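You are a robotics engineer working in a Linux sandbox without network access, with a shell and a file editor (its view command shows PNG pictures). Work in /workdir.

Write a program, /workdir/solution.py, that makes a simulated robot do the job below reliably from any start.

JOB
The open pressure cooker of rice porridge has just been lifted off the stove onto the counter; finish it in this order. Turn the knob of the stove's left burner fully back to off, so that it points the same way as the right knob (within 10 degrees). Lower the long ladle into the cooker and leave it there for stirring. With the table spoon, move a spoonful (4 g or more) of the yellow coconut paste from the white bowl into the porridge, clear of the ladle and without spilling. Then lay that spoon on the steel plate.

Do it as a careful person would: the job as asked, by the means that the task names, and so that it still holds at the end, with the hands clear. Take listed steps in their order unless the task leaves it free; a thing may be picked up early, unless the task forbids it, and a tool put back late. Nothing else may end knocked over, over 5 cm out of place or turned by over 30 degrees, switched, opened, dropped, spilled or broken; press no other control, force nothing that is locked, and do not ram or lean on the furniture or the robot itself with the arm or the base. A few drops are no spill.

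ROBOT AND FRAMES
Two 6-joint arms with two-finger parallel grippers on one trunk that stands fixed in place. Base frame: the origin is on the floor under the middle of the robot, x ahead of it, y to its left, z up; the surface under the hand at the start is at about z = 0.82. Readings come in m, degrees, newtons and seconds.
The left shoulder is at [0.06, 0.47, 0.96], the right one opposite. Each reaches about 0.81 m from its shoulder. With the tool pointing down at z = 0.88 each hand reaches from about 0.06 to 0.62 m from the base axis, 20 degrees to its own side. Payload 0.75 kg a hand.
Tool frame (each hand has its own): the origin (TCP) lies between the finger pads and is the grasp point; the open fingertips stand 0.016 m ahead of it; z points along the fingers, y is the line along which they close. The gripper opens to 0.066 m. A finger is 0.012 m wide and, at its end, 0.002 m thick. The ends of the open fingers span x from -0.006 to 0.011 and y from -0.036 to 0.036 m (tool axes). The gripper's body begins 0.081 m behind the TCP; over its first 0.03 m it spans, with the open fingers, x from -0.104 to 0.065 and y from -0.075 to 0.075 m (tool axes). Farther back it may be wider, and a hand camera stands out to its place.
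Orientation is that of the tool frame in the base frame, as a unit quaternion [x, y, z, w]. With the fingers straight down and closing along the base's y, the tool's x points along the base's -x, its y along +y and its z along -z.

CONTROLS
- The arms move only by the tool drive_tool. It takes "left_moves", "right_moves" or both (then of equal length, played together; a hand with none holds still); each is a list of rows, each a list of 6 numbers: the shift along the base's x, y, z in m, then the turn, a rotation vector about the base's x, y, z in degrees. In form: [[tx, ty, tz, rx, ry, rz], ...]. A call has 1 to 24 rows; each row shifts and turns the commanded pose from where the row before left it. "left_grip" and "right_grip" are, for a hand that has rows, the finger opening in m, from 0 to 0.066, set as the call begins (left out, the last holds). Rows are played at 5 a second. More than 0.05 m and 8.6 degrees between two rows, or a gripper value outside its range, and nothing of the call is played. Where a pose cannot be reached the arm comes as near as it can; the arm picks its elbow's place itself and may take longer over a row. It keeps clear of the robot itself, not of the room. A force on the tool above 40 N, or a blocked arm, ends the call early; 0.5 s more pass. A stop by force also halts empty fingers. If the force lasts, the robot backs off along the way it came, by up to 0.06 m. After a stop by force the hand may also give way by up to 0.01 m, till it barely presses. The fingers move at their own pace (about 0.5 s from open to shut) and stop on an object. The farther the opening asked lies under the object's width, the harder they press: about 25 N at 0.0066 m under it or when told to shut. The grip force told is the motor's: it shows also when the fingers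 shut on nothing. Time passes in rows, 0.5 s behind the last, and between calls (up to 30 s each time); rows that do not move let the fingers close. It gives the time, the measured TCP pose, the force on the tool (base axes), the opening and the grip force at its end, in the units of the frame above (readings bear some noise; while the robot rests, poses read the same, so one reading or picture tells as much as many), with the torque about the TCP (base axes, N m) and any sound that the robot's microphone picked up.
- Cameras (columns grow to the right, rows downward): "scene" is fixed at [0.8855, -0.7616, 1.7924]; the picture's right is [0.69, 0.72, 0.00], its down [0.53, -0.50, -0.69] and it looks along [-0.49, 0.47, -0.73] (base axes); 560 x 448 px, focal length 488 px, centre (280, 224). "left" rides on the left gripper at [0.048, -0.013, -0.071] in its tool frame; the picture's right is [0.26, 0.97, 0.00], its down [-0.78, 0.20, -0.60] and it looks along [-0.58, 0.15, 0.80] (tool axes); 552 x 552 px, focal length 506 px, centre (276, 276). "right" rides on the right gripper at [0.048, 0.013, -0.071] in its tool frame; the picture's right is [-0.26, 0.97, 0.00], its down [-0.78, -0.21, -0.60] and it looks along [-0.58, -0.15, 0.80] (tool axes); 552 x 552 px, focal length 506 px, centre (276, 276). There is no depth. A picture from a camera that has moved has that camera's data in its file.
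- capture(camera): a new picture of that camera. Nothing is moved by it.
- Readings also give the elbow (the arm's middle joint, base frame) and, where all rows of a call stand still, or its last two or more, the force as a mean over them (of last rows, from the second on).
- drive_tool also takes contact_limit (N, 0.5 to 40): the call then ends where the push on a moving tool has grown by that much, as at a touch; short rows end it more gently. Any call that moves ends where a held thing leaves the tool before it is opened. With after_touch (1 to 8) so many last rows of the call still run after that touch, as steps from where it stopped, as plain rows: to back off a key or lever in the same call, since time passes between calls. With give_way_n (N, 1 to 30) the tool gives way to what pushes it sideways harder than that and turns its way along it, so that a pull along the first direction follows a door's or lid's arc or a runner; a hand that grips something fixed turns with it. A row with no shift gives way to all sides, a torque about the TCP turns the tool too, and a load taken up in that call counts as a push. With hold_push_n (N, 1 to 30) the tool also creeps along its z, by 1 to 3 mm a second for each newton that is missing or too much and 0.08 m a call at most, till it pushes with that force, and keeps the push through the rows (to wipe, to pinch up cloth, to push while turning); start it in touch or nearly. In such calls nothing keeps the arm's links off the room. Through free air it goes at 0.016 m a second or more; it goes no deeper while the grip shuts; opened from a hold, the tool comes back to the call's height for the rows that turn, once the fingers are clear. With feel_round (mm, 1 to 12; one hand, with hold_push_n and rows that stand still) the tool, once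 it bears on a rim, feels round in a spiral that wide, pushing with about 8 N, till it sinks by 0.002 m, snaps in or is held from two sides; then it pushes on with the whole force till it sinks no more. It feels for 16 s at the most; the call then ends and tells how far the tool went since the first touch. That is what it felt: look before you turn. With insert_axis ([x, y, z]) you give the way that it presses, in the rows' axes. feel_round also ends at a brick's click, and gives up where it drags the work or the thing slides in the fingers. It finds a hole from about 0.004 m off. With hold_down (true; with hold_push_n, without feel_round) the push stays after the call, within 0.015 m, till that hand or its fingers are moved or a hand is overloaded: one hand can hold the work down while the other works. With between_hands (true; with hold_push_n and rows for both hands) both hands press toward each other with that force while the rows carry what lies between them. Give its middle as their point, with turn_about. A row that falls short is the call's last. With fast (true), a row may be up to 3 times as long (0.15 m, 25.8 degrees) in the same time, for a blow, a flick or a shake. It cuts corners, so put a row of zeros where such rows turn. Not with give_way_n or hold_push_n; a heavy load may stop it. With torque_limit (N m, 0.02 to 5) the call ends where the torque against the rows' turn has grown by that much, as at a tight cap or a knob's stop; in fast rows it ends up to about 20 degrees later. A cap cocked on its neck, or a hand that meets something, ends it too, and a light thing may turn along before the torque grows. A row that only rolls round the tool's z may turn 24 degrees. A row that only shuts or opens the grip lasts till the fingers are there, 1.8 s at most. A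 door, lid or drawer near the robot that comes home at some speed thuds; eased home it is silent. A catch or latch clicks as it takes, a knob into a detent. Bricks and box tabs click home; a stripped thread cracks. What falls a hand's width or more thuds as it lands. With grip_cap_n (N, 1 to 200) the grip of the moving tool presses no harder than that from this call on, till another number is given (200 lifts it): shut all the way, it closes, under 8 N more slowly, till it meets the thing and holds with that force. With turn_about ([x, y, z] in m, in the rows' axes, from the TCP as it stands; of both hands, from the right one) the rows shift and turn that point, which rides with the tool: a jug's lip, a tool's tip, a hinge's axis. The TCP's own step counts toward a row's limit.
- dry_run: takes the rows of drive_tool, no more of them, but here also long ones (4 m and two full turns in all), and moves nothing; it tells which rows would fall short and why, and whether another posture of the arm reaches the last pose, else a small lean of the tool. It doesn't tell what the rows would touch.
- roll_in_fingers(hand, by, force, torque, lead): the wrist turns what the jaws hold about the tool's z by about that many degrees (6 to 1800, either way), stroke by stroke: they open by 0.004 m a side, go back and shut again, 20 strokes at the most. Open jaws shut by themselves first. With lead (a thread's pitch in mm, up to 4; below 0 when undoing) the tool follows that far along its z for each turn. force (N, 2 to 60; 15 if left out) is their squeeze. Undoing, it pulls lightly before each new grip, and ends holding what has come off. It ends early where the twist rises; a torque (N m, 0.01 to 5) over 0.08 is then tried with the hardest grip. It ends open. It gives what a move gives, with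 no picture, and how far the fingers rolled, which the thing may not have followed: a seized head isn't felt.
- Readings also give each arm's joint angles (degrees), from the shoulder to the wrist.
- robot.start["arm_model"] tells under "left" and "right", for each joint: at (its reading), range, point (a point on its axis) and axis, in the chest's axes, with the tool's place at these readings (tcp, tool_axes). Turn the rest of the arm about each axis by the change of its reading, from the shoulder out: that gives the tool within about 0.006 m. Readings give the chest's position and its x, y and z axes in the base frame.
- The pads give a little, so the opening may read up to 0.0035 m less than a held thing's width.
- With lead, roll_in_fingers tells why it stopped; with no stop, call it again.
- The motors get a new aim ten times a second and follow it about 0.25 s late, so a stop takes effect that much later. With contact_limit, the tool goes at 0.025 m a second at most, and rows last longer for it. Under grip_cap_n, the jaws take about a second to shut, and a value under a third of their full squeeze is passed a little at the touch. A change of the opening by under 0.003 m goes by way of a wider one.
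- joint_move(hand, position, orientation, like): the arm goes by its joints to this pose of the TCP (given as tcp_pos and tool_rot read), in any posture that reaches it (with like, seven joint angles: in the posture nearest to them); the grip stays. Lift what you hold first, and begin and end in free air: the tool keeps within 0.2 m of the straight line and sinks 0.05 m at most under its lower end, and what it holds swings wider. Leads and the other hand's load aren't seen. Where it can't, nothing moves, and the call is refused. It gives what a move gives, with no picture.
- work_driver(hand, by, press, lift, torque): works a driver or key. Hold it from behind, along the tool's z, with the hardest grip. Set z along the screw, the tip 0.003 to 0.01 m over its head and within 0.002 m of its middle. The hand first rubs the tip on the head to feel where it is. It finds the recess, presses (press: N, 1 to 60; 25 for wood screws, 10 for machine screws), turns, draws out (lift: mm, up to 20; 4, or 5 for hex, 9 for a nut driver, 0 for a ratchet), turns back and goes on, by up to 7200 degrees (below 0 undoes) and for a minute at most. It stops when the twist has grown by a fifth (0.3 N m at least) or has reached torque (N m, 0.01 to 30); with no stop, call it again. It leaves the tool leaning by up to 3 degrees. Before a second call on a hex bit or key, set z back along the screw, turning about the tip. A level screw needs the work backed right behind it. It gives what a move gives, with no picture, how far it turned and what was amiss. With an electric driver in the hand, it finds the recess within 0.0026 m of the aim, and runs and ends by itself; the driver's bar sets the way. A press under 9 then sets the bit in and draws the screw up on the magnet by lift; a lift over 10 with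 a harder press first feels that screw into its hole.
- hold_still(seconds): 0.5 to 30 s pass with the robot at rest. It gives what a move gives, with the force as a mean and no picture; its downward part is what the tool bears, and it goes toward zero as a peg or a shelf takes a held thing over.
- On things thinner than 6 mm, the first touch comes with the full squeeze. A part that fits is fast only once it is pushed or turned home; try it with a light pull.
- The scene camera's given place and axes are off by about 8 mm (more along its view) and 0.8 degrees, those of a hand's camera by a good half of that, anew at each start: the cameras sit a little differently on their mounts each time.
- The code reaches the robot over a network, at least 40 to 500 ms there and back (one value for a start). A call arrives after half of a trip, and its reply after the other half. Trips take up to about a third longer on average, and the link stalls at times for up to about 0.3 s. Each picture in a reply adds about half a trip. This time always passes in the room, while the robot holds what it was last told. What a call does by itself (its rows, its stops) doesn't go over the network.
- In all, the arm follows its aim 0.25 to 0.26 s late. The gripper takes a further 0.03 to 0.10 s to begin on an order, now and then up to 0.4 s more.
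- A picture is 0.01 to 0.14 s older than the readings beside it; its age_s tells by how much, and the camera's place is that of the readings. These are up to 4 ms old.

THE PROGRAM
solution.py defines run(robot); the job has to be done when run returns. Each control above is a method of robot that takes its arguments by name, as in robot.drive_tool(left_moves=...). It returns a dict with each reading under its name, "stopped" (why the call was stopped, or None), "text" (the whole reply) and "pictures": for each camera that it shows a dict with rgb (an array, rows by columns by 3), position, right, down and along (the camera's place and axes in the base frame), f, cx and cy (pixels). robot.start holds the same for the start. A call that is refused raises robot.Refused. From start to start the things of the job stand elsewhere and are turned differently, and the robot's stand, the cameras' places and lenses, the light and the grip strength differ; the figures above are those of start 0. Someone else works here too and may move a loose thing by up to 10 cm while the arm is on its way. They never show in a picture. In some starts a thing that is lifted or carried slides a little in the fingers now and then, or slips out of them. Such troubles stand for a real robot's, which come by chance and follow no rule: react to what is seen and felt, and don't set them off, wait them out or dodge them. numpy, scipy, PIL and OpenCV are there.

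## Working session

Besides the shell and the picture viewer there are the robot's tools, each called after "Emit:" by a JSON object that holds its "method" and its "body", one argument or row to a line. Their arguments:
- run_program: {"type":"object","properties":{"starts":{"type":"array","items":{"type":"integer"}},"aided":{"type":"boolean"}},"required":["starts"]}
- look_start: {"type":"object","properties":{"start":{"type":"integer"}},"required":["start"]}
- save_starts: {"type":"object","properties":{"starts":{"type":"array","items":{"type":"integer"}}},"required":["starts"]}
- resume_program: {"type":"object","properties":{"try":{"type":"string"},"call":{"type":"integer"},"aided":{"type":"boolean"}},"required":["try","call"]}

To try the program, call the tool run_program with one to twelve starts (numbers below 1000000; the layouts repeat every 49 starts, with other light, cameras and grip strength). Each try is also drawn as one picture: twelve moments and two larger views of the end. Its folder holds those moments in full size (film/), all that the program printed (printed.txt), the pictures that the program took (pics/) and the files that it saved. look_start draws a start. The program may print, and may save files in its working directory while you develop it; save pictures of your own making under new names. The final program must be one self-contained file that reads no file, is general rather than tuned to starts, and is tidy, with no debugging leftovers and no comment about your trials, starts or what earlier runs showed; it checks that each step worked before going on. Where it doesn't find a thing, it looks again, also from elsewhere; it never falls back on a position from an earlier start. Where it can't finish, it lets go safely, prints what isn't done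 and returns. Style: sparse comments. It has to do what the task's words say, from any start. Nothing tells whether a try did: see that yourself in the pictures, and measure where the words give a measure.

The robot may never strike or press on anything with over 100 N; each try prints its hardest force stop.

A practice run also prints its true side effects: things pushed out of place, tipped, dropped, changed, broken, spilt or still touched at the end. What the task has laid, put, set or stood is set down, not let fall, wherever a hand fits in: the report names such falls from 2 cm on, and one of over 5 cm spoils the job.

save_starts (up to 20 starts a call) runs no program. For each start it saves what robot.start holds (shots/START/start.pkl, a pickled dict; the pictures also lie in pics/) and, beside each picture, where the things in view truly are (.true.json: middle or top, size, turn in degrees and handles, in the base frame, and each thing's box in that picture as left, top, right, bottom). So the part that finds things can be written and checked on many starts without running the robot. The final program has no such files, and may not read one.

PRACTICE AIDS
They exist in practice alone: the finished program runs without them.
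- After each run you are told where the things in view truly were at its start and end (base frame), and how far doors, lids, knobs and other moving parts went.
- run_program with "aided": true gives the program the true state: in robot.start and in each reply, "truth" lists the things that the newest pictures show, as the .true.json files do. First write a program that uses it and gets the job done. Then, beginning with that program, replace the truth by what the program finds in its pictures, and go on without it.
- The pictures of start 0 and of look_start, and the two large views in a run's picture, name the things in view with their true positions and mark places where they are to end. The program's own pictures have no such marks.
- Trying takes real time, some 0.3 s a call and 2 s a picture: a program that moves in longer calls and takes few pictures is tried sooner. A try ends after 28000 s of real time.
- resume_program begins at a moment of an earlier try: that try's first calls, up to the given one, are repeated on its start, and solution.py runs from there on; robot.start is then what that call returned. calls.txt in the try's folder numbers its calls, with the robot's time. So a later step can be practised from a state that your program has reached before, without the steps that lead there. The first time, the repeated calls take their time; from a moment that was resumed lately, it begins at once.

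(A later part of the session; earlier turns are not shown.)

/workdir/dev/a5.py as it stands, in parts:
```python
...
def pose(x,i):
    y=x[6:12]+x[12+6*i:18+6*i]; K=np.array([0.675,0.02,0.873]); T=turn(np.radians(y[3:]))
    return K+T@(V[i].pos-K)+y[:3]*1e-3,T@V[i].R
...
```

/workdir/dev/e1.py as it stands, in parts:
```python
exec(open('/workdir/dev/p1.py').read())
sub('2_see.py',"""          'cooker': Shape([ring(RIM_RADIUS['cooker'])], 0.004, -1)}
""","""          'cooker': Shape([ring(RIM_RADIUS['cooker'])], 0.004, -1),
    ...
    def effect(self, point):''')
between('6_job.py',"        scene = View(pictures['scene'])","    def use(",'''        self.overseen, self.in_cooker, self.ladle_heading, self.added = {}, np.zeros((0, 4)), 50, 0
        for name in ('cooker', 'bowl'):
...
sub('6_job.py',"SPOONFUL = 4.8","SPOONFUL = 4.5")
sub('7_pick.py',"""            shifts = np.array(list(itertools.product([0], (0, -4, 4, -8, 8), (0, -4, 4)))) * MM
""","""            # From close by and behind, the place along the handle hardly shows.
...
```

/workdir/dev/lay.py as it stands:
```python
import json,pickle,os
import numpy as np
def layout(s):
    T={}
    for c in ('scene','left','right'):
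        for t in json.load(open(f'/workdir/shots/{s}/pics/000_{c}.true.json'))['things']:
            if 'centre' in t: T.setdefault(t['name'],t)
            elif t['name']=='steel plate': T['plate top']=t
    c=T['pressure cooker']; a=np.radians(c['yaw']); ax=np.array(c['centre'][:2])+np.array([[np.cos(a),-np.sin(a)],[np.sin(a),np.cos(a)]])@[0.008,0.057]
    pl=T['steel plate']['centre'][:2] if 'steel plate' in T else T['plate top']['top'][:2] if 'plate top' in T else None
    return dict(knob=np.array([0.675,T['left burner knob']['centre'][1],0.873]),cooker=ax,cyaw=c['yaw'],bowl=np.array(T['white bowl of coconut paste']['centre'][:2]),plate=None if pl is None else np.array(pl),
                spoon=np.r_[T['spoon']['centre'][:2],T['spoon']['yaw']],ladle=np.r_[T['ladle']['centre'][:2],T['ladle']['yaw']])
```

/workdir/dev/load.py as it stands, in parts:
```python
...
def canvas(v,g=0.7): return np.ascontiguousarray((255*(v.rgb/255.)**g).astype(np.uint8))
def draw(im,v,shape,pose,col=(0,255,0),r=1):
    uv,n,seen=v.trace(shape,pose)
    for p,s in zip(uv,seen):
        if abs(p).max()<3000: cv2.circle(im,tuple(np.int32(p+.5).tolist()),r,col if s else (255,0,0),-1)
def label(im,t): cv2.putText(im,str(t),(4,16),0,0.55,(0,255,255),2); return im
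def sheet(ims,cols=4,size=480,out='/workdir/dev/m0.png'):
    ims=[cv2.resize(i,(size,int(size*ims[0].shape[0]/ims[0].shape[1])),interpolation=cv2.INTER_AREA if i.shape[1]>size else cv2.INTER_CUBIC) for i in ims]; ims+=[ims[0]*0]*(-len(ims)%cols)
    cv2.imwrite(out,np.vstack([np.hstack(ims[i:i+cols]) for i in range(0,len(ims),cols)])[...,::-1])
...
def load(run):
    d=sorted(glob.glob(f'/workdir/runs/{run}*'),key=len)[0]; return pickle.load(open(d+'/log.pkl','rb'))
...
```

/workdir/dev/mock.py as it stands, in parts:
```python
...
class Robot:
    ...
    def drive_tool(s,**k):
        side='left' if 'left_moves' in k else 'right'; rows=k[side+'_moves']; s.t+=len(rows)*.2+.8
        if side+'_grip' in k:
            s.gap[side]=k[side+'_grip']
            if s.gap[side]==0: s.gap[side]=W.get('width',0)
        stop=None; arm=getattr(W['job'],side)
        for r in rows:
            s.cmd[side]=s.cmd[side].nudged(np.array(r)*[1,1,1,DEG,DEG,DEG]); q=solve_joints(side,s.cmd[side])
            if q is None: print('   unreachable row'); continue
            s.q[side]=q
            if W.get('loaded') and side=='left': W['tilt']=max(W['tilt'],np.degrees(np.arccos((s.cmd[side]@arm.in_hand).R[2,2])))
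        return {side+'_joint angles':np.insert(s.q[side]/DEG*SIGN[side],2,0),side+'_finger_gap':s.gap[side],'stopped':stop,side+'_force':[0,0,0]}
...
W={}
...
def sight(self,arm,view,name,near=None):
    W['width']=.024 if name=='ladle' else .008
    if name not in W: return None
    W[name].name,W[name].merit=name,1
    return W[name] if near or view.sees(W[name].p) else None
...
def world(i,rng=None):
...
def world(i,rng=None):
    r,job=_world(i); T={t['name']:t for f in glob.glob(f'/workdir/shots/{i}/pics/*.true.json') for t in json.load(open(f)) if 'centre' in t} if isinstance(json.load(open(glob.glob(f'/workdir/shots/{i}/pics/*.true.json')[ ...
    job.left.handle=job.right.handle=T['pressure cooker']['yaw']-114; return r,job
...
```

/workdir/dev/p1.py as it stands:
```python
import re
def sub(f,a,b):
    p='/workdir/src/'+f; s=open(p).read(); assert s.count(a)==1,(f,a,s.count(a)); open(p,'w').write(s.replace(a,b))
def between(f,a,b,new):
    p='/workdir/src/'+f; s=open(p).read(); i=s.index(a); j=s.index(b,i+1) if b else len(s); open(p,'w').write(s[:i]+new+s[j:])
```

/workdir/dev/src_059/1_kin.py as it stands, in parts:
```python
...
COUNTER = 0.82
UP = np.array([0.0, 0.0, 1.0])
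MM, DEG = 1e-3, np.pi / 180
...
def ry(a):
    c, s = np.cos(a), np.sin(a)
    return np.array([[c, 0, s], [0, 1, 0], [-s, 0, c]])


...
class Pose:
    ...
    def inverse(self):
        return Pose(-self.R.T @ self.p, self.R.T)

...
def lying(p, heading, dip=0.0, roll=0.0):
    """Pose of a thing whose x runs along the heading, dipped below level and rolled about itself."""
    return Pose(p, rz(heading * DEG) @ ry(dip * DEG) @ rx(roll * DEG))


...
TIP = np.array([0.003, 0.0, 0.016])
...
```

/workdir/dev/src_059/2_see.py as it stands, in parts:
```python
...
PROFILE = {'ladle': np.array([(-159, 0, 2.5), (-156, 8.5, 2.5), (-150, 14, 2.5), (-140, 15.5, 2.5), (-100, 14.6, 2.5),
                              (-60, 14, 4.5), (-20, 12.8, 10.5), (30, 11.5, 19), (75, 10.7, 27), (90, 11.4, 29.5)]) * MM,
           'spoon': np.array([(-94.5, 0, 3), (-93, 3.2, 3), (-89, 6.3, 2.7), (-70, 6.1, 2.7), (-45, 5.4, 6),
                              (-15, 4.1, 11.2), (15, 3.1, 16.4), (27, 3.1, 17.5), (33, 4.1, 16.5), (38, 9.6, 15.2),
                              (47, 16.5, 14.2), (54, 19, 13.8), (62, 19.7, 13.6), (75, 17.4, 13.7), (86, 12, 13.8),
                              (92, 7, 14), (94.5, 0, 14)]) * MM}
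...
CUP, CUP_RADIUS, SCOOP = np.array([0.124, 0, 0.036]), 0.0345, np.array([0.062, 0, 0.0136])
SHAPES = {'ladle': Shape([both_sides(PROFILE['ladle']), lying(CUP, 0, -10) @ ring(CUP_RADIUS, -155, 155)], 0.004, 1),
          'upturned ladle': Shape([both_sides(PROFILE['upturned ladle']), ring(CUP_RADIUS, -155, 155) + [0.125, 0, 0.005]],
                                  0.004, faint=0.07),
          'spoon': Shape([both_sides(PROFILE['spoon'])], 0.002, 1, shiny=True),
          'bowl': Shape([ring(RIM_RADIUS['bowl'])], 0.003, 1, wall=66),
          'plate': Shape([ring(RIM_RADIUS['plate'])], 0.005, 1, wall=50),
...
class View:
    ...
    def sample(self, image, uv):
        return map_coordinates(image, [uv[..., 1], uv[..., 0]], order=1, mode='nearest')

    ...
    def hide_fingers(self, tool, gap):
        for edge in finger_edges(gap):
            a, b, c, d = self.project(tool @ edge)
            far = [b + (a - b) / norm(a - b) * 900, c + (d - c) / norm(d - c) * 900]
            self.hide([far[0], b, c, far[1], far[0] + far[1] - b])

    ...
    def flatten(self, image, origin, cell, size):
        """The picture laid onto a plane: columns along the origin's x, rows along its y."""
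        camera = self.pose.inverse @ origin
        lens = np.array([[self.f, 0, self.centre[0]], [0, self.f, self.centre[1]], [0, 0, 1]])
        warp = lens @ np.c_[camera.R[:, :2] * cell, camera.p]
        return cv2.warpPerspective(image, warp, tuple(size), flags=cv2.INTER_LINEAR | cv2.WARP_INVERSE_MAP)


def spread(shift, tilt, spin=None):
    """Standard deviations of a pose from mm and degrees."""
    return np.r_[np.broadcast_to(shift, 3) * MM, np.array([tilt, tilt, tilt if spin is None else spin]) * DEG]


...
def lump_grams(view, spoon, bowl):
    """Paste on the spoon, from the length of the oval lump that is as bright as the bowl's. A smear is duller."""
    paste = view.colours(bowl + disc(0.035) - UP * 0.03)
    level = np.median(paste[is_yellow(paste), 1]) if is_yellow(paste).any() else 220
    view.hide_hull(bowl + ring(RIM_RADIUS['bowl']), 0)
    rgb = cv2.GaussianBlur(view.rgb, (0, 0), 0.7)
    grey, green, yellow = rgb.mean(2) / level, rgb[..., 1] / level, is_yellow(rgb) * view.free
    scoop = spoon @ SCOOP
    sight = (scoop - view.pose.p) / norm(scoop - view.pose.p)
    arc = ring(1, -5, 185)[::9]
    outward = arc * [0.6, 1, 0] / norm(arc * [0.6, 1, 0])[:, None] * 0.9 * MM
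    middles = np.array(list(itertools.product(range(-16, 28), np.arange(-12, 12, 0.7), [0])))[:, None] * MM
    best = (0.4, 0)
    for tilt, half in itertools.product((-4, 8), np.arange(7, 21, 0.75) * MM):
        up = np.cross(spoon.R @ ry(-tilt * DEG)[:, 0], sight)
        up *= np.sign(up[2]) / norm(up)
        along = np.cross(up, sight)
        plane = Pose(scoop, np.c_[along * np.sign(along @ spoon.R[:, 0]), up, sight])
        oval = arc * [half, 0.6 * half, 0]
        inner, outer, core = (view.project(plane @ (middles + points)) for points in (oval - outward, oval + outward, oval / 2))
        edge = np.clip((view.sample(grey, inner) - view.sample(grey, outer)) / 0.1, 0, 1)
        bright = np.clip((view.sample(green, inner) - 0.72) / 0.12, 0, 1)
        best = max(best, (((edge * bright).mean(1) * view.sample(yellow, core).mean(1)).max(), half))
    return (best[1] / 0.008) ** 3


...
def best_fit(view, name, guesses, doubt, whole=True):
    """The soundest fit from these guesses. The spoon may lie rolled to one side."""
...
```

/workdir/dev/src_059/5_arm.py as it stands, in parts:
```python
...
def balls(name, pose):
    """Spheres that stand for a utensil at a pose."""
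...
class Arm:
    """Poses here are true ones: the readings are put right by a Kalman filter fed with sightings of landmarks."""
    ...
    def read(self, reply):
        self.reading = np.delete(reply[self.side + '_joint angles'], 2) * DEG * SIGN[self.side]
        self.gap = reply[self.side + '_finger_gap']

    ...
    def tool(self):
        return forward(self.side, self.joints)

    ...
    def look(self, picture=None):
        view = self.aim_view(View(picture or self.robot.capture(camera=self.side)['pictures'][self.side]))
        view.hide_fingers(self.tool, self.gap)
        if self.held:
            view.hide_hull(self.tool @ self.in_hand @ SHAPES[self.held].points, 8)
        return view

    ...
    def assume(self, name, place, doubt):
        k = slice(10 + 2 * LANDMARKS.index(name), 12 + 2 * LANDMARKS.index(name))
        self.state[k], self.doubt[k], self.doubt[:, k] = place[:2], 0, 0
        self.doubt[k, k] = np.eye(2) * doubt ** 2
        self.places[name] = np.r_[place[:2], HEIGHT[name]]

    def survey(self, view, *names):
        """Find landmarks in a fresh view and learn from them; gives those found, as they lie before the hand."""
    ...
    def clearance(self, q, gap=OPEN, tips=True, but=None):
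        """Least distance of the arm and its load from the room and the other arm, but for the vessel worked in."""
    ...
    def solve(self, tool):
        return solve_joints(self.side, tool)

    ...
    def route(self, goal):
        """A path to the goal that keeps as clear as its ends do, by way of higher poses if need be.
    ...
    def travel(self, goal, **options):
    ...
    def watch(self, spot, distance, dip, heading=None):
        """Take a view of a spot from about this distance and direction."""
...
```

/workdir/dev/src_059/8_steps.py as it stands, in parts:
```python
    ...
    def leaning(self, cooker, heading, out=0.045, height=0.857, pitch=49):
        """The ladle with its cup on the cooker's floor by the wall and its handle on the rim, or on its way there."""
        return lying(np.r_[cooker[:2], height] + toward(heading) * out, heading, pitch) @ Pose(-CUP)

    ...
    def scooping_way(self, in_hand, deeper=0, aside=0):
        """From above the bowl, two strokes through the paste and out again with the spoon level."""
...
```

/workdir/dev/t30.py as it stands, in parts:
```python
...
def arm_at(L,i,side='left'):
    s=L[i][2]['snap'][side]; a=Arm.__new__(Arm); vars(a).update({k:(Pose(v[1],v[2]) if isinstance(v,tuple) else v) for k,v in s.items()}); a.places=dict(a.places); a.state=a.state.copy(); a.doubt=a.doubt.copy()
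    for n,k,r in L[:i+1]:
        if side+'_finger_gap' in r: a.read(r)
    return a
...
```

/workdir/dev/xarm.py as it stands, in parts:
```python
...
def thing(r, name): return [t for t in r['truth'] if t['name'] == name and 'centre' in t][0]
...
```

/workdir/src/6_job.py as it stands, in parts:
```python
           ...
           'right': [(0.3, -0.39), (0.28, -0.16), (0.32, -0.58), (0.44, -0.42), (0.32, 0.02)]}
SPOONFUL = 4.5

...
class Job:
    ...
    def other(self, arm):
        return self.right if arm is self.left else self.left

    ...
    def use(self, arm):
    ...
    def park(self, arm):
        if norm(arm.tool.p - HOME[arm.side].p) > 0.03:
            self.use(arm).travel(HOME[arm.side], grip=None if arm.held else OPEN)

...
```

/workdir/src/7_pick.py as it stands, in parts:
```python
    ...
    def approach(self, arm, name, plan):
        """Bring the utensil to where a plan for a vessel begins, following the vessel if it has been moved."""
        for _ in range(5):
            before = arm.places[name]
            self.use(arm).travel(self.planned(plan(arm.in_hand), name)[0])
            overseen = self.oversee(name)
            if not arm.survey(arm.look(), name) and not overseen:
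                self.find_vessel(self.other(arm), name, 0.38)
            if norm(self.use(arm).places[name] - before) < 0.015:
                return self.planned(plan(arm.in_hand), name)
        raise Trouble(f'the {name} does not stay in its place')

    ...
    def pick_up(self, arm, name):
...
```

```bash
cd /workdir/dev; cat > t56.py <<'EOF'
exec(open('/workdir/dev/mock.py').read())
i,x,y,h=map(int,sys.argv[1:5]); r,job=world(i); new=lying([x/1e3,y/1e3,COUNTER],h)
for a in (job.left,job.right):
    for k,p in W['places'].items(): a.assume(k,p,.005)
W['spoon']=new; job.in_cooker=balls('ladle',job.leaning(np.zeros(3),50)-UP*.96)+[0,0,0,.015]; job.left.in_hand=Pose()
_t=Job.take
def take(self,arm,name,thing,way):
    o=_t(self,arm,name,thing,way); g=thing.inverse@way[0]
    print('take',arm.side,thing.p*1e3,round(thing.heading),'tip',g@TIP*1e3,'z',g.R[:,2],'->',o and o.p*1e3,arm.held,'gap',arm.gap); return o
Job.take=take
try: job.park(job.right); job.left.watch(new.p,.33,68,-90); job.pick_up(job.left,'spoon'); print('ok')
except Trouble as e: print(e)
EOF
python3 t56.py 10 298 -67 -110 | head -4;  python3 t56.py 11 387 101 -58 | head -4; python3 t56.py 2 308 190 178 | head -4
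```

```text
take left [298. -67. 820.] -110 tip [-54.5   0.    4.3] z [ 0.6 -0.  -0.8] -> None None gap 0.03333109978458616
take left [298. -67. 820.] -110 tip [-54.5   0.    4.3] z [ 0.6 -0.  -0.8] -> None None gap 0.03333109978458616
take left [298. -67. 820.] -110 tip [-54.5   0.    4.3] z [ 0.6 -0.  -0.8] -> None None gap 0.03333109978458616
take left [298. -67. 820.] -110 tip [-54.5   0.    4.3] z [ 0.6 -0.  -0.8] -> None None gap 0.03333109978458616
take left [387. 101. 820.] -58 tip [-33.5   0.    2.6] z [ 0.4  0.  -0.9] -> None None gap 0.03180417512822948
take left [387. 101. 820.] -58 tip [-33.5   0.    2.6] z [ 0.4  0.  -0.9] -> None None gap 0.03180417512822948
take left [387. 101. 820.] -58 tip [-33.5   0.    2.6] z [ 0.4  0.  -0.9] -> None None gap 0.03180417512822948
take left [387. 101. 820.] -58 tip [-33.5   0.    2.6] z [ 0.4  0.  -0.9] -> None None gap 0.03180417512822948
take left [308. 190. 820.] 178 tip [-68.   -0.    0.7] z [-0.1  0.  -1. ] -> None None gap 0.0340862952247451
take left [308. 190. 820.] 178 tip [-68.   -0.    0.7] z [-0.1  0.  -1. ] -> None None gap 0.0340862952247451
take left [308. 190. 820.] 178 tip [-68.   -0.    0.7] z [-0.1  0.  -1. ] -> None None gap 0.0340862952247451
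take left [308. 190. 820.] 178 tip [-68.   -0.    0.7] z [-0.1  0.  -1. ] -> None None gap 0.0340862952247451
```

```bash
cd /workdir/dev; python3 - <<'EOF'
s=open('mock.py').read()
s=s.replace("if s.gap[side]==0: s.gap[side]=W.get('width',0)","""if s.gap[side]==0:
                n='spoon' if side=='left' or W.get('now')=='spoon' else 'ladle'; s.gap[side]=2*np.interp((W[n].inverse@(s.cmd[side]@TIP))[0],*PROFILE[n].T[:2])""")
s=s.replace("    W['width']=.024 if name=='ladle' else .008\n","    W['now']=name\n")
open('mock.py','w').write(s)
EOF
(python3 t55.py 2 100 > a.txt 2>&1 & python3 t55.py 1 100 > b.txt 2>&1; wait); cut -c1-170 a.txt b.txt; cat t42.py; cat t40.py t41.py | head -40
```

```text
30 [416.  67.] -58 room 8 cooker [  24. -187.] bowl [54. 63.] spoon lies where no hand can get at  ['shift']
{'ok 0': 88, 'slowest': 2, 'ok 1': 11, 'fail': 1} 58
21 [329. 257.] -176 room 11 cooker [ 111. -377.] bowl [ 166. -132.] spoon lies where no hand can get at  ['shift']
{'ok 0': 77, 'slowest': 2, 'ok 1': 22, 'fail': 1} 70
exec(open('/workdir/dev/load.py').read())
for o in pickle.load(open('lumps.pkl','rb')):
    t=time.time(); s=lying(o['scoop'],o['yaw'])@Pose(-SCOOP); g=lump_grams(View(o['pic']),s,o['bowl']); print(f"{o['run'][1:3]}.{o['run'][9:]}.{o['i']} {o['w'] or ''} {g:.1f}",end=' | ')
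print(time.time()-t)
exec(open('/workdir/dev/t30.py').read().split("if __name__")[0])
# collect right-camera pictures of the spoon over the bowl
W={('047_start28',58):2,('047_start28',74):5,('047_start27',83):6,('047_start1',67):7,('047_start26',60):10,('047_start25',70):9,('047_start22',62):8}
out=[]
for d in sorted(glob.glob('/workdir/runs/0[34]*_start*')):
  run=d.split('/')[-1]
  try: L=pickle.load(open(d+'/log.pkl','rb'))
  except Exception: continue
  T={}; last=-9
  for i,(n,k,r) in enumerate(L):
    for t in r.get('truth',[]):
        if 'centre' in t: T[t['name']]=t
    if n=='capture' and 'right' in r['pictures']:
        t=[t for t in r.get('truth',[]) if t['name']=='spoon']
        if not t or t[0]['centre'][2]<.87 or t[0]['tilt']>40: continue
        t=t[0]; v=View(r['pictures']['right']); s=lying(t['centre'],t['yaw'],t['tilt'])@[.062,0,.004]
        if norm((s-place(T,'bowl'))[:2])>.05 or norm(s-v.pose.p)>.4: continue
        b=find_rim(v,'bowl',np.diag(spread([25,25,6],3)**2))
        if b: out.append(dict(run=run,i=i,pic=r['pictures']['right'],scoop=s+b.p-place(T,'bowl'),bowl=b.p,yaw=t['yaw'],w=W.get((run,i))))
pickle.dump(out,open('lumps.pkl','wb')); print(len(out),[(o['run'],o['i'],o['w']) for o in out])
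exec(open('/workdir/dev/load.py').read())
D=pickle.load(open('lumps.pkl','rb')); ims=[]
for o in D:
    if o['w'] is None: continue
    v=View(o['pic']); window=Pose(o['scoop']-v.pose.R@[.04,.03,0],v.pose.R)
    im=v.flatten(v.rgb,window,MM/6,(480,360)).astype(np.uint8)[::-1,::-1].copy()
    for x in range(0,480,60): im[-8:,x]=255
    ims.append(label(im,f"{o['run']} {o['i']} {o['w']} g"))
sheet(ims,3,480)
```

```bash
cd /workdir/dev; cat > t57.py <<'EOF'
exec(open('/workdir/dev/t30.py').read().split("if __name__")[0])
import re
W={('047_start28',58):2,('047_start28',74):5,('047_start27',83):6,('047_start1',67):7,('047_start26',60):10,('047_start25',70):9,('047_start22',62):8}
out=[]
for d in sorted(glob.glob('/workdir/runs/047_*')+glob.glob('/workdir/runs/05[569]_*')):
    run=d.split('/')[-1]; idx=[int(m) for m in re.findall(r' g [\d.]+ #(\d+)',open(d+'/printed.txt').read())]
    if not idx: continue
    L=pickle.load(open(d+'/log.pkl','rb'))
    for i in idx:
        a,b=arm_at(L,i,'left'),arm_at(L,i,'right'); v=b.look(L[i][2]['pictures']['right']); b.survey(v,'bowl'); s=a.tool@a.in_hand-a.places['bowl']+b.places['bowl']
        out.append(dict(run=run,i=i,w=W.get((run,i)),rgb=v.rgb.astype(np.uint8),free=v.free>.5,pose=(v.pose.p,v.pose.R),f=v.f,centre=v.centre,spoon=(s.p,s.R),bowl=b.places['bowl']))
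pickle.dump(out,open('lumps2.pkl','wb')); print(len(out))
EOF
python3 t57.py; cat > t58.py <<'EOF'
exec(open('/workdir/dev/load.py').read())
ims=[]
for o in pickle.load(open('lumps2.pkl','rb')):
    v=View(dict(rgb=o['rgb'],right=[1,0,0],down=[0,1,0],along=[0,0,1],f=o['f'],cx=o['centre'][0]+.5,cy=o['centre'][1]+.5),Pose(*o['pose'])); v.free=np.float32(o['free']); s=Pose(*o['spoon'])
    g=lump_grams(v,s,o['bowl']); window=Pose(s@SCOOP-v.pose.R@[.04,.03,0],v.pose.R)
    im=v.flatten(v.rgb,window,MM/2.5,(200,150)).astype(np.uint8)[::-1,::-1].copy()
    cv2.putText(im,f"{o['run'][1:3]}.{o['run'][9:]}.{o['i']} {g:.1f} {o['w'] or ''}",(2,13),0,.5,(0,255,255),2); ims.append((g,im))
ims.sort(key=lambda e:e[0]); sheet([i for g,i in ims],8,200)
EOF
python3 t58.py
```

```text
67
```

View /workdir/dev/m0.png

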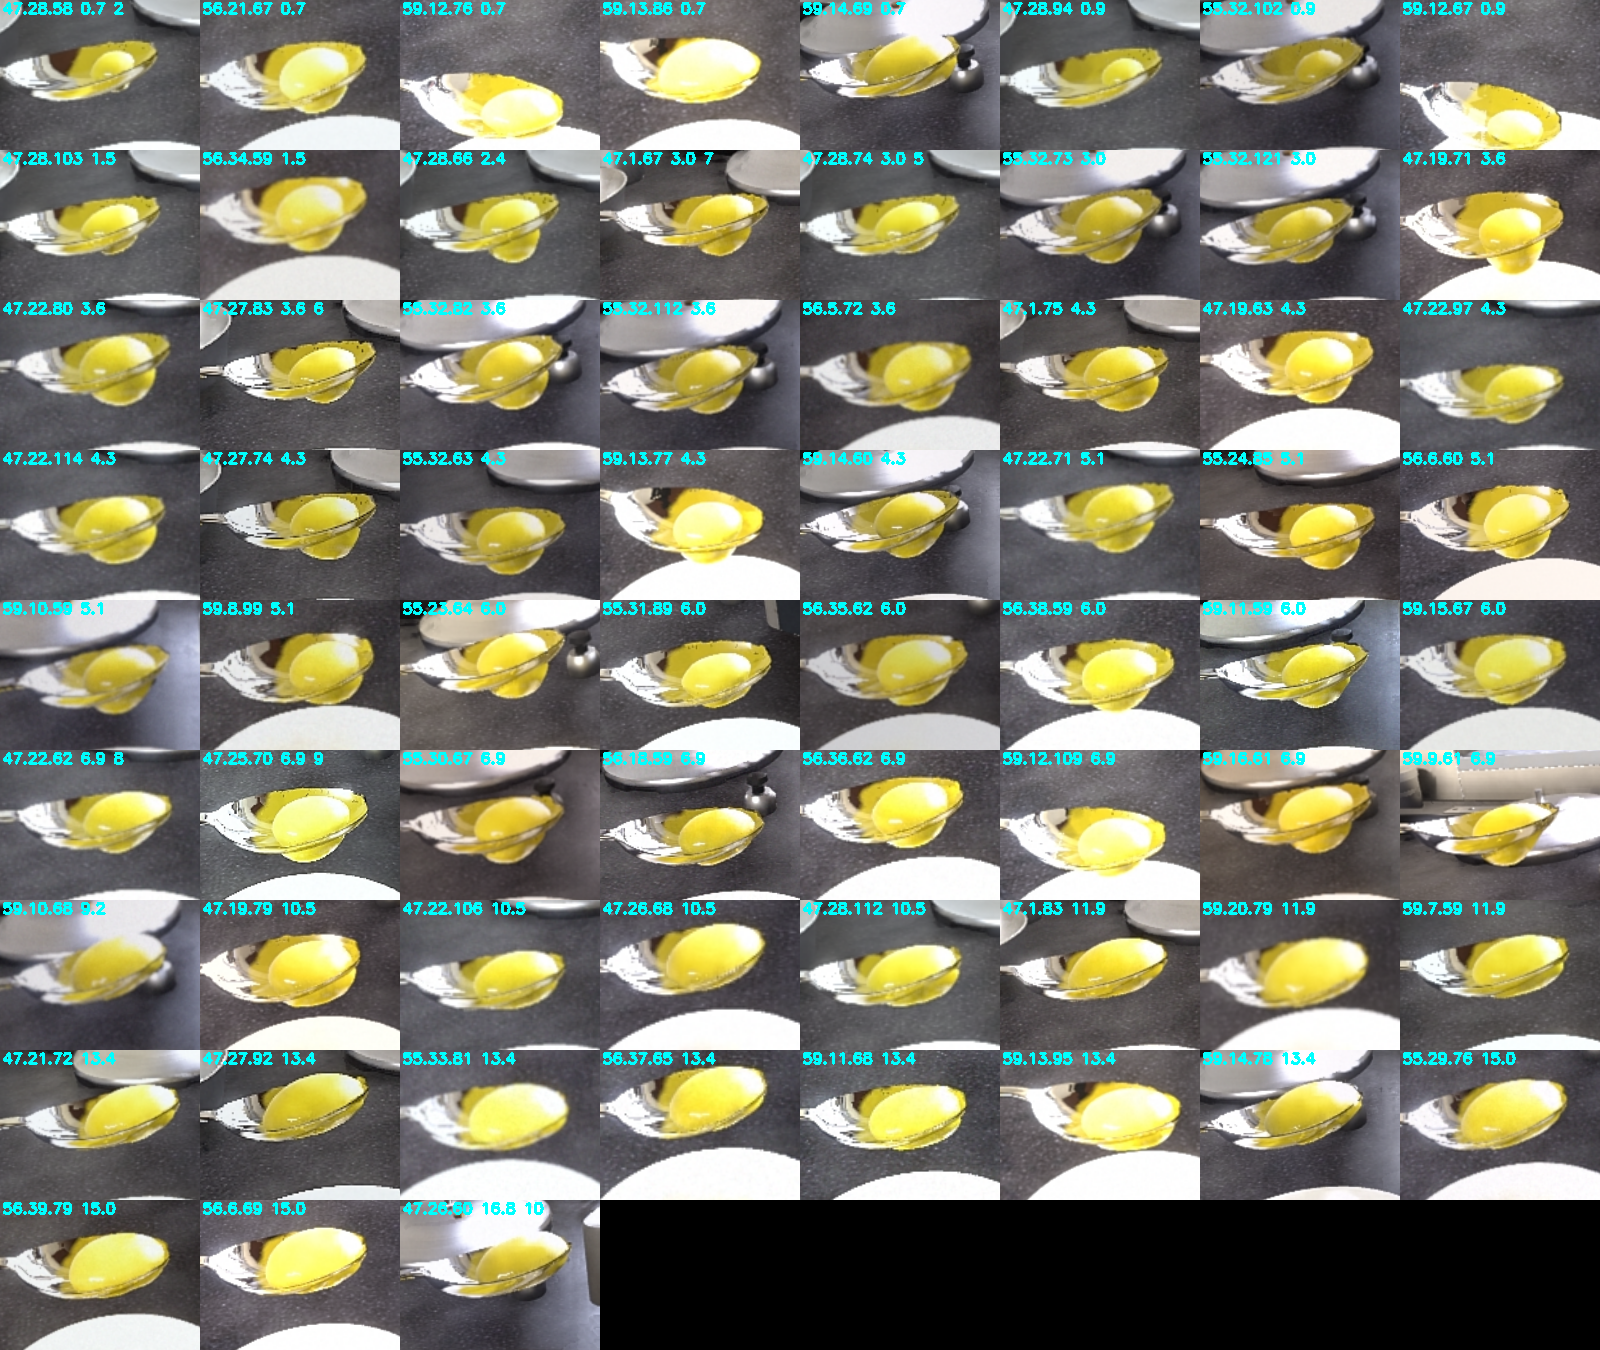

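```bash
cd /workdir/dev; cat > e2.py <<'EOF'
exec(open('/workdir/dev/p1.py').read())
sub('2_see.py',"""    best = (0.4, 0)
""","""    best = (0.55, 0)
""")
sub('2_see.py',"""        best = max(best, (((edge * bright).mean(1) * view.sample(yellow, core).mean(1)).max(), half))
""","""        # Some small oval fits any highlight, so a larger one is preferred.
        best = max(best, (((edge * bright).mean(1) * view.sample(yellow, core).mean(1)).max() + 18 * min(half, 0.014), half))
""")
sub('6_job.py',"SPOONFUL = 4.5","SPOONFUL = 4.2")
EOF
python3 e2.py; python3 t58.py; python3 t42.py
```

```text
30.14.107  15.0 | 30.16.74  6.9 | 30.5.75  11.9 | 33.15.13  0.0 | 34.15.4  0.0 | 34.15.9  0.0 | 34.15.12  2.4 | 34.15.15  2.4 | 34.15.18  2.4 | 34.15.21  0.7 | 34.15.24  0.0 | 37.12.24  0.0 | 37.12.30  0.0 | 37.15.24  0.0 | 37.15.31  9.2 | 38.12.26  0.0 | 38.12.33  6.0 | 38.6.24  0.0 | 38.6.31  11.9 | 39.0.63  15.0 | 39.13.110  6.9 | 39.2.71  10.5 | 39.3.81  3.6 | 39.4.79  2.0 | 39.8.102  4.3 | 47.1.67 7 4.3 | 47.1.75  5.1 | 47.1.83  10.5 | 47.19.63  4.3 | 47.19.71  4.3 | 47.19.79  10.5 | 47.21.72  13.4 | 47.22.62 8 9.2 | 47.22.71  5.1 | 47.22.80  5.1 | 47.22.97  6.0 | 47.22.106  10.5 | 47.22.114  6.0 | 47.25.70 9 8.0 | 47.26.60 10 10.5 | 47.26.68  11.9 | 47.27.74  5.1 | 47.27.83 6 4.3 | 47.27.92  16.8 | 47.28.58 2 0.7 | 47.28.66  3.0 | 47.28.74 5 3.6 | 47.28.94  1.2 | 47.28.103  3.0 | 47.28.112  11.9 | 0.3596987724304199
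```

View /workdir/dev/m0.png

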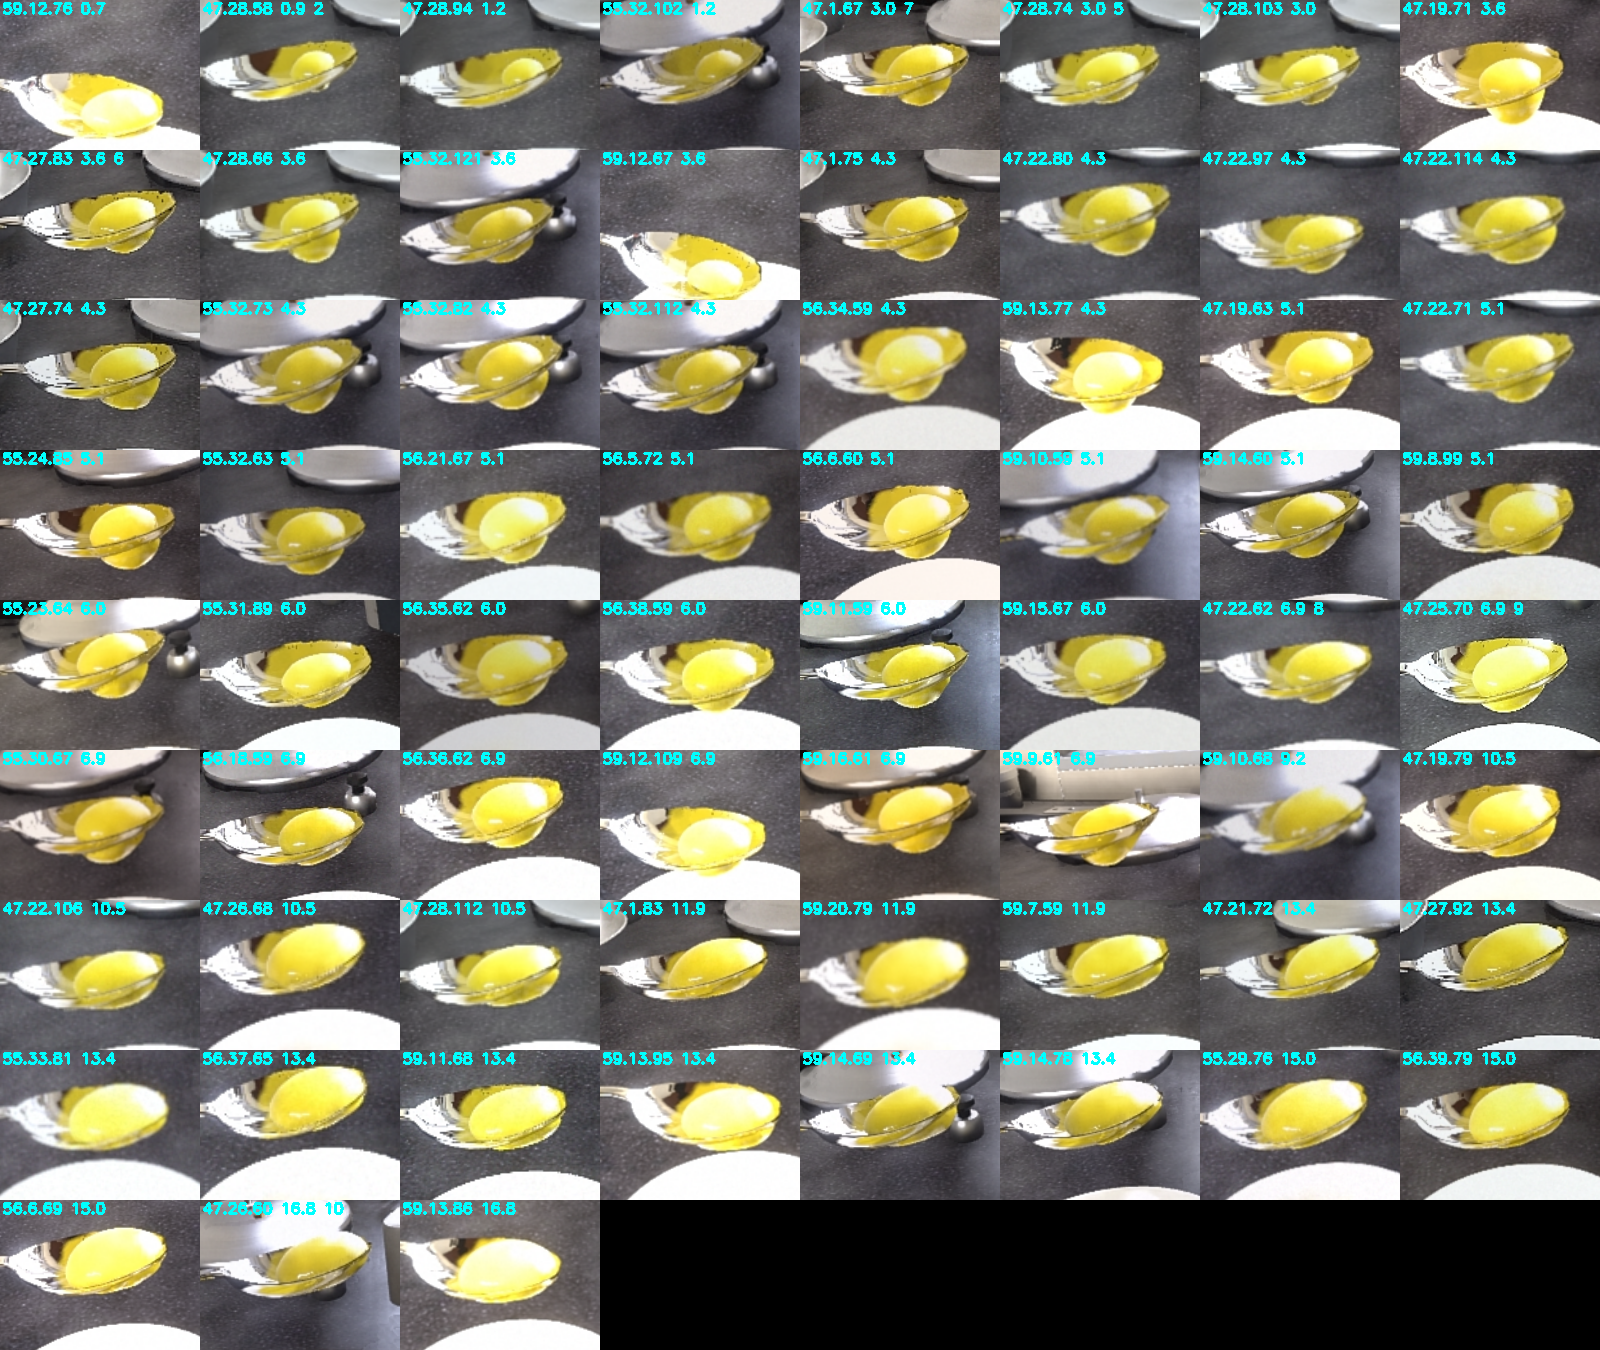

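```bash
cd /workdir/dev; sed -i 's/SPOONFUL = 4.2/SPOONFUL = 4.5/' ../src/6_job.py; cat > t59.py <<'EOF'
exec(open('/workdir/dev/t30.py').read().split("if __name__")[0])
L=load('059_start12')
for i in range(62,82):
    n,k,r=L[i]; t=[t for t in r.get('truth',[]) if t['name']=='spoon']
    print(i,n[:5],[(a[0],len(b)) for a,b in k.items() if 'moves' in a],k.get('camera',''),r.get('left_tcp_pos'),r.get('stopped'),t and (t[0]['centre'],t[0]['tilt']))
i=76; job=Job.__new__(Job); vars(job).update(L[i][2]['snap']['job']); job.left,job.right=arm_at(L,i,'left'),arm_at(L,i,'right'); a=job.use(job.left)
m,way=job.scooping_way(a.in_hand,7,-8); print(m,[round(a.clearance(a.solve(w))*1e3) for w in way[:2]],'now',a.clearance(a.joints)*1e3,'route',a.route(way[0]) is not None)
a.obstacles=np.zeros((0,4)); print('no obstacles',a.clearance(a.joints)*1e3,a.route(way[0]) is not None,a.tool.p,way[0].p)
EOF
python3 t59.py
```

```text
62 drive [('l', 6)]  [0.3737, 0.1564, 0.9359] None ([0.377, 0.156, 0.921], 44)
63 drive [('l', 24)]  [0.3731, 0.1548, 0.905] None ([0.376, 0.154, 0.89], 44)
64 drive [('l', 19)]  [0.3707, 0.1524, 0.9289] None ([0.382, 0.146, 0.913], 21)
65 drive [('l', 2)]  [0.3727, 0.153, 0.9637] None ([0.384, 0.147, 0.948], 21)
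66 drive [('r', 10)]  [0.3732, 0.153, 0.9661] None ([0.385, 0.147, 0.95], 20)
67 captu [] right None None ([0.385, 0.147, 0.95], 20)
68 drive [('l', 3)]  [0.3742, 0.1649, 0.9805] None ([0.381, 0.162, 0.963], 36)
69 captu [] scene None None ([0.38, 0.162, 0.963], 36)
70 captu [] left None None ([0.38, 0.162, 0.963], 36)
71 drive [('l', 6)]  [0.3795, 0.161, 0.9364] None ([0.38, 0.163, 0.919], 58)
72 drive [('l', 24)]  [0.3816, 0.1602, 0.9043] None ([0.385, 0.159, 0.889], 44)
73 drive [('l', 19)]  [0.3801, 0.1589, 0.9294] None ([0.391, 0.152, 0.915], 16)
74 drive [('l', 2)]  [0.3804, 0.1579, 0.965] None ([0.392, 0.151, 0.951], 15)
75 drive [('r', 1)]  [0.381, 0.1574, 0.9666] None ([0.392, 0.151, 0.953], 15)
76 captu [] right None None ([0.392, 0.151, 0.953], 15)
77 drive [('l', 7)]  [0.2982, 0.1199, 0.8951] None ([0.298, 0.105, 0.885], 12)
78 drive [('l', 4)]  [0.2971, 0.1196, 0.8491] None ([0.296, 0.103, 0.84], 10)
79 drive [('l', 4)]  [0.2962, 0.119, 0.8344] None ([0.296, 0.102, 0.829], 4)
80 drive [('l', 3)]  [0.2966, 0.1187, 0.8343] None ([0.296, 0.102, 0.829], 4)
81 drive [('l', 6)]  [0.2998, 0.1309, 0.9013] None ([0.296, 0.102, 0.829], 4)
-1.25 [22, 2] now 32.686069025192296 route False
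no obstacles 67.4493444620591 True [0.4 0.2 1. ] [0.4 0.2 1. ]
```

```bash
cd /workdir/dev; cat > e2.py <<'EOF'
exec(open('/workdir/dev/p1.py').read())
sub('7_pick.py',"""            before = arm.places[name]
            self.use(arm).travel(""","""            before, way = arm.places[name], plan(self.use(arm).in_hand)[1]
            if way is None or arm.route(way[0]) is None:
                self.park(self.other(arm))
            self.use(arm).travel(""")
EOF
python3 e2.py; cat > t60.py <<'EOF'
exec(open('/workdir/dev/t30.py').read().split("if __name__")[0])
out=[]
for d in sorted(glob.glob('/workdir/runs/05[569]_*')):
    run=d.split('/')[-1]; L=pickle.load(open(d+'/log.pkl','rb'))
    for i,(n,k,r) in enumerate(L):
        if n=='capture' and 'left' in r['pictures'] and r['snap']['left']['held']:
            t=[t for t in r['truth'] if t['name']=='spoon']
            if not t: continue
            a=arm_at(L,i,'left'); e=a.tool@a.in_hand
            out.append(dict(run=run,i=i,pic=r['pictures']['left'],snap=r['snap'],reading=a.reading,gap=a.gap,tilt=t[0]['tilt'],want=np.degrees(np.arccos(e.R[2,2])),d=(e.inverse@t[0]['centre']-[0,0,.009])*1e3))
pickle.dump(out,open('held.pkl','wb')); print(len(out))
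EOF
python3 t60.py; cat > t61.py <<'EOF'
exec(open('/workdir/dev/load.py').read())
def arm_of(d):
    s=d['snap']['left']; a=Arm.__new__(Arm); vars(a).update({k:(Pose(v[1],v[2]) if isinstance(v,tuple) else v) for k,v in s.items()}); a.reading,a.gap=d['reading'],d['gap']; return a
def regauge(arm,pic):
    v=View(pic,arm.mount); v.hide_fingers(Pose(),arm.gap); pivot=Pose([0.003,0,0.008])
    doubt=np.diag(spread([3,1,3],2)**2)
    G=[pivot@Pose(R=ry(a*DEG))@pivot.inverse@arm.in_hand@Pose([s*MM,0,0]) for a in range(-20,21,4) for s in (-10,0,10)]
    return v,best_fit(v,'spoon',G,doubt,whole=False)
ims=[]; row={}
for d in pickle.load(open('held.pkl','rb'))[int(sys.argv[1])::int(sys.argv[2])]:
    a=arm_of(d); v,p=regauge(a,d['pic']); im=canvas(v,.8); draw(im,v,SHAPES['spoon'],a.in_hand,(0,120,255))
    if p: draw(im,v,SHAPES['spoon'],p); m=a.in_hand.inverse@p; e=a.tool@p; s=f"p{np.degrees(np.arcsin(-m.R[2,0])):.0f} x{m.p[0]*1e3:.0f} z{(m@SCOOP-SCOOP)[2]*1e3:.0f} s{p.support:.1f}"
    else: s='none'
    row.setdefault(d['run'],[]).append(f"{d['i']}[{d['tilt']-d['want']:.0f},{d['d'][0]:.0f}] {s}")
    if d['run'][4:] in ('start12','start9','start32'): ims.append(label(im[::-1,::-1].copy(),f"{d['run']} {d['i']} {s}"))
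for k,v in row.items(): print(k[1:3]+k[9:],' | '.join(v))
sheet(ims[:12],4,400)
EOF
time python3 t61.py 0 1
```

```text
99
5523 57[0,4] p-1 x-8 z4 s0.7 | 69[-2,2] p-3 x-4 z6 s0.9 | 77[7,-10] p4 x-6 z-9 s0.7
5524 77[0,-4] p-2 x-8 z2 s0.7 | 90[1,-3] p1 x-10 z1 s0.8 | 98[1,-5] p-1 x-8 z0 s0.8
5529 68[-0,-2] p-3 x8 z-2 s0.8 | 81[1,1] p6 x-1 z-11 s0.8 | 89[3,-4] p1 x-8 z-3 s0.6
5530 61[-0,2] p-1 x0 z2 s0.7 | 72[2,2] p1 x8 z-1 s0.7 | 80[2,-3] p-12 x-16 z12 s0.5
5531 83[5,-2] p2 x-10 z-7 s0.8 | 94[1,-5] none | 102[5,-13] p3 x-3 z-10 s0.6
5532 57[3,-7] p0 x-8 z-3 s0.8 | 66[5,-10] p0 x-2 z-5 s0.8 | 76[1,-10] p-4 x6 z-0 s0.7 | 87[-1,-8] p-2 x-5 z3 s0.9 | 95[-2,-9] p-6 x-0 z3 s0.7 | 105[-0,-9] p-5 x6 z1 s0.7 | 115[-0,-11] p-4 x6 z-1 s0.8 | 126[-1,-12] p-1 x-5 z-0 s0.8 | 134[5,-21] p5 x-19 z-9 s0.6
5533 73[0,-4] p-1 x-2 z2 s0.6 | 86[1,-4] p-0 x-1 z-0 s0.7 | 94[8,-13] p4 x-19 z-5 s0.7
5618 53[1,-3] p-2 x-6 z1 s0.9 | 64[5,-4] none | 72[4,-12] p0 x-9 z-3 s0.8
5621 61[-0,-0] p-1 x-11 z2 s0.7 | 72[2,2] p-1 x-11 z2 s0.9 | 80[0,4] none
5634 53[0,-1] p-3 x-6 z3 s0.9 | 64[-3,-1] p-3 x-10 z6 s0.8 | 72[-3,-7] p-5 x0 z5 s0.8
5635 54[4,2] p0 x11 z-7 s0.8 | 67[-1,1] p-3 x-14 z5 s0.8 | 75[1,-4] p-2 x-7 z3 s0.6
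5636 55[0,-8] p-3 x3 z0 s0.8 | 67[-2,-8] p-3 x-14 z5 s0.9 | 75[-2,-12] p-2 x-6 z3 s0.8
5637 57[-0,-7] p-4 x1 z2 s0.6 | 70[5,-4] p-5 x-6 z9 s0.7 | 78[-2,-11] none
5638 53[-0,1] p-3 x0 z-1 s0.7 | 64[-1,1] p-2 x-11 z3 s0.8 | 72[-1,0] p-2 x-5 z2 s0.7
5639 72[0,-2] p-2 x8 z-0 s0.9 | 84[1,1] p-1 x-9 z3 s0.6 | 92[1,-4] p-3 x-7 z2 s0.8
565 63[-0,1] p-3 x1 z1 s0.7 | 77[-1,0] p-4 x-5 z4 s0.8 | 85[-0,-4] p-3 x7 z-0 s0.8
566 54[-1,1] p-3 x8 z0 s0.9 | 63[-2,0] p-4 x9 z3 s0.9 | 74[-3,2] p-8 x-11 z9 s0.8 | 82[-3,1] p-3 x-5 z5 s0.8
5910 53[-0,3] p-3 x1 z1 s0.8 | 62[-1,3] p-4 x0 z2 s0.8 | 73[-2,3] p-1 x7 z2 s0.8 | 81[7,1] none
5911 53[1,-3] p-2 x-1 z-1 s0.8 | 62[1,-4] p-3 x-6 z2 s0.8 | 73[-2,-5] p-2 x-12 z4 s0.8 | 81[-2,-11] p-2 x-13 z4 s0.8
5912 61[0,2] p-1 x-4 z2 s0.6 | 70[16,0] p11 x6 z-16 s0.5 | 103[0,1] p-2 x-7 z2 s0.8 | 114[5,-1] p3 x-11 z-5 s0.8 | 122[6,-5] p2 x-15 z-5 s0.8
5913 71[-1,1] p-3 x1 z2 s0.9 | 80[-1,1] p-3 x7 z1 s0.9 | 89[-1,1] p-4 x8 z3 s0.7 | 100[-2,1] p-3 x-1 z5 s0.7 | 108[-2,3] p-3 x-11 z5 s0.9
5914 53[3,2] p-1 x-7 z-1 s0.7 | 63[-1,1] p-4 x-6 z3 s0.7 | 72[-2,1] p-4 x8 z2 s0.6 | 83[-2,0] p-5 x0 z4 s0.7 | 91[7,-9] none
5915 61[-0,1] p-3 x-6 z3 s0.9 | 72[0,0] p-0 x-10 z2 s0.8 | 80[0,-5] p-1 x-1 z-1 s0.8
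5916 53[0,7] p-2 x8 z0 s0.9 | 66[-3,7] p-3 x-9 z6 s0.8 | 74[3,1] p-0 x-8 z-2 s0.8
5920 72[-1,2] p-4 x2 z0 s0.8 | 84[2,3] p-3 x-17 z4 s0.8 | 92[0,1] p-0 x2 z-2 s0.7
597 53[0,3] p-1 x-7 z4 s0.7 | 64[-2,2] p-4 x-12 z8 s0.7 | 72[-1,1] none
598 93[0,-4] p-2 x7 z0 s0.6 | 104[-0,-3] none | 112[0,-7] none
599 55[4,-2] p2 x-10 z-1 s0.7 | 66[6,-9] p5 x-14 z-7 s0.8 | 74[11,-23] none
real	0m43.040s
user	0m42.964s
sys	0m0.155s
```

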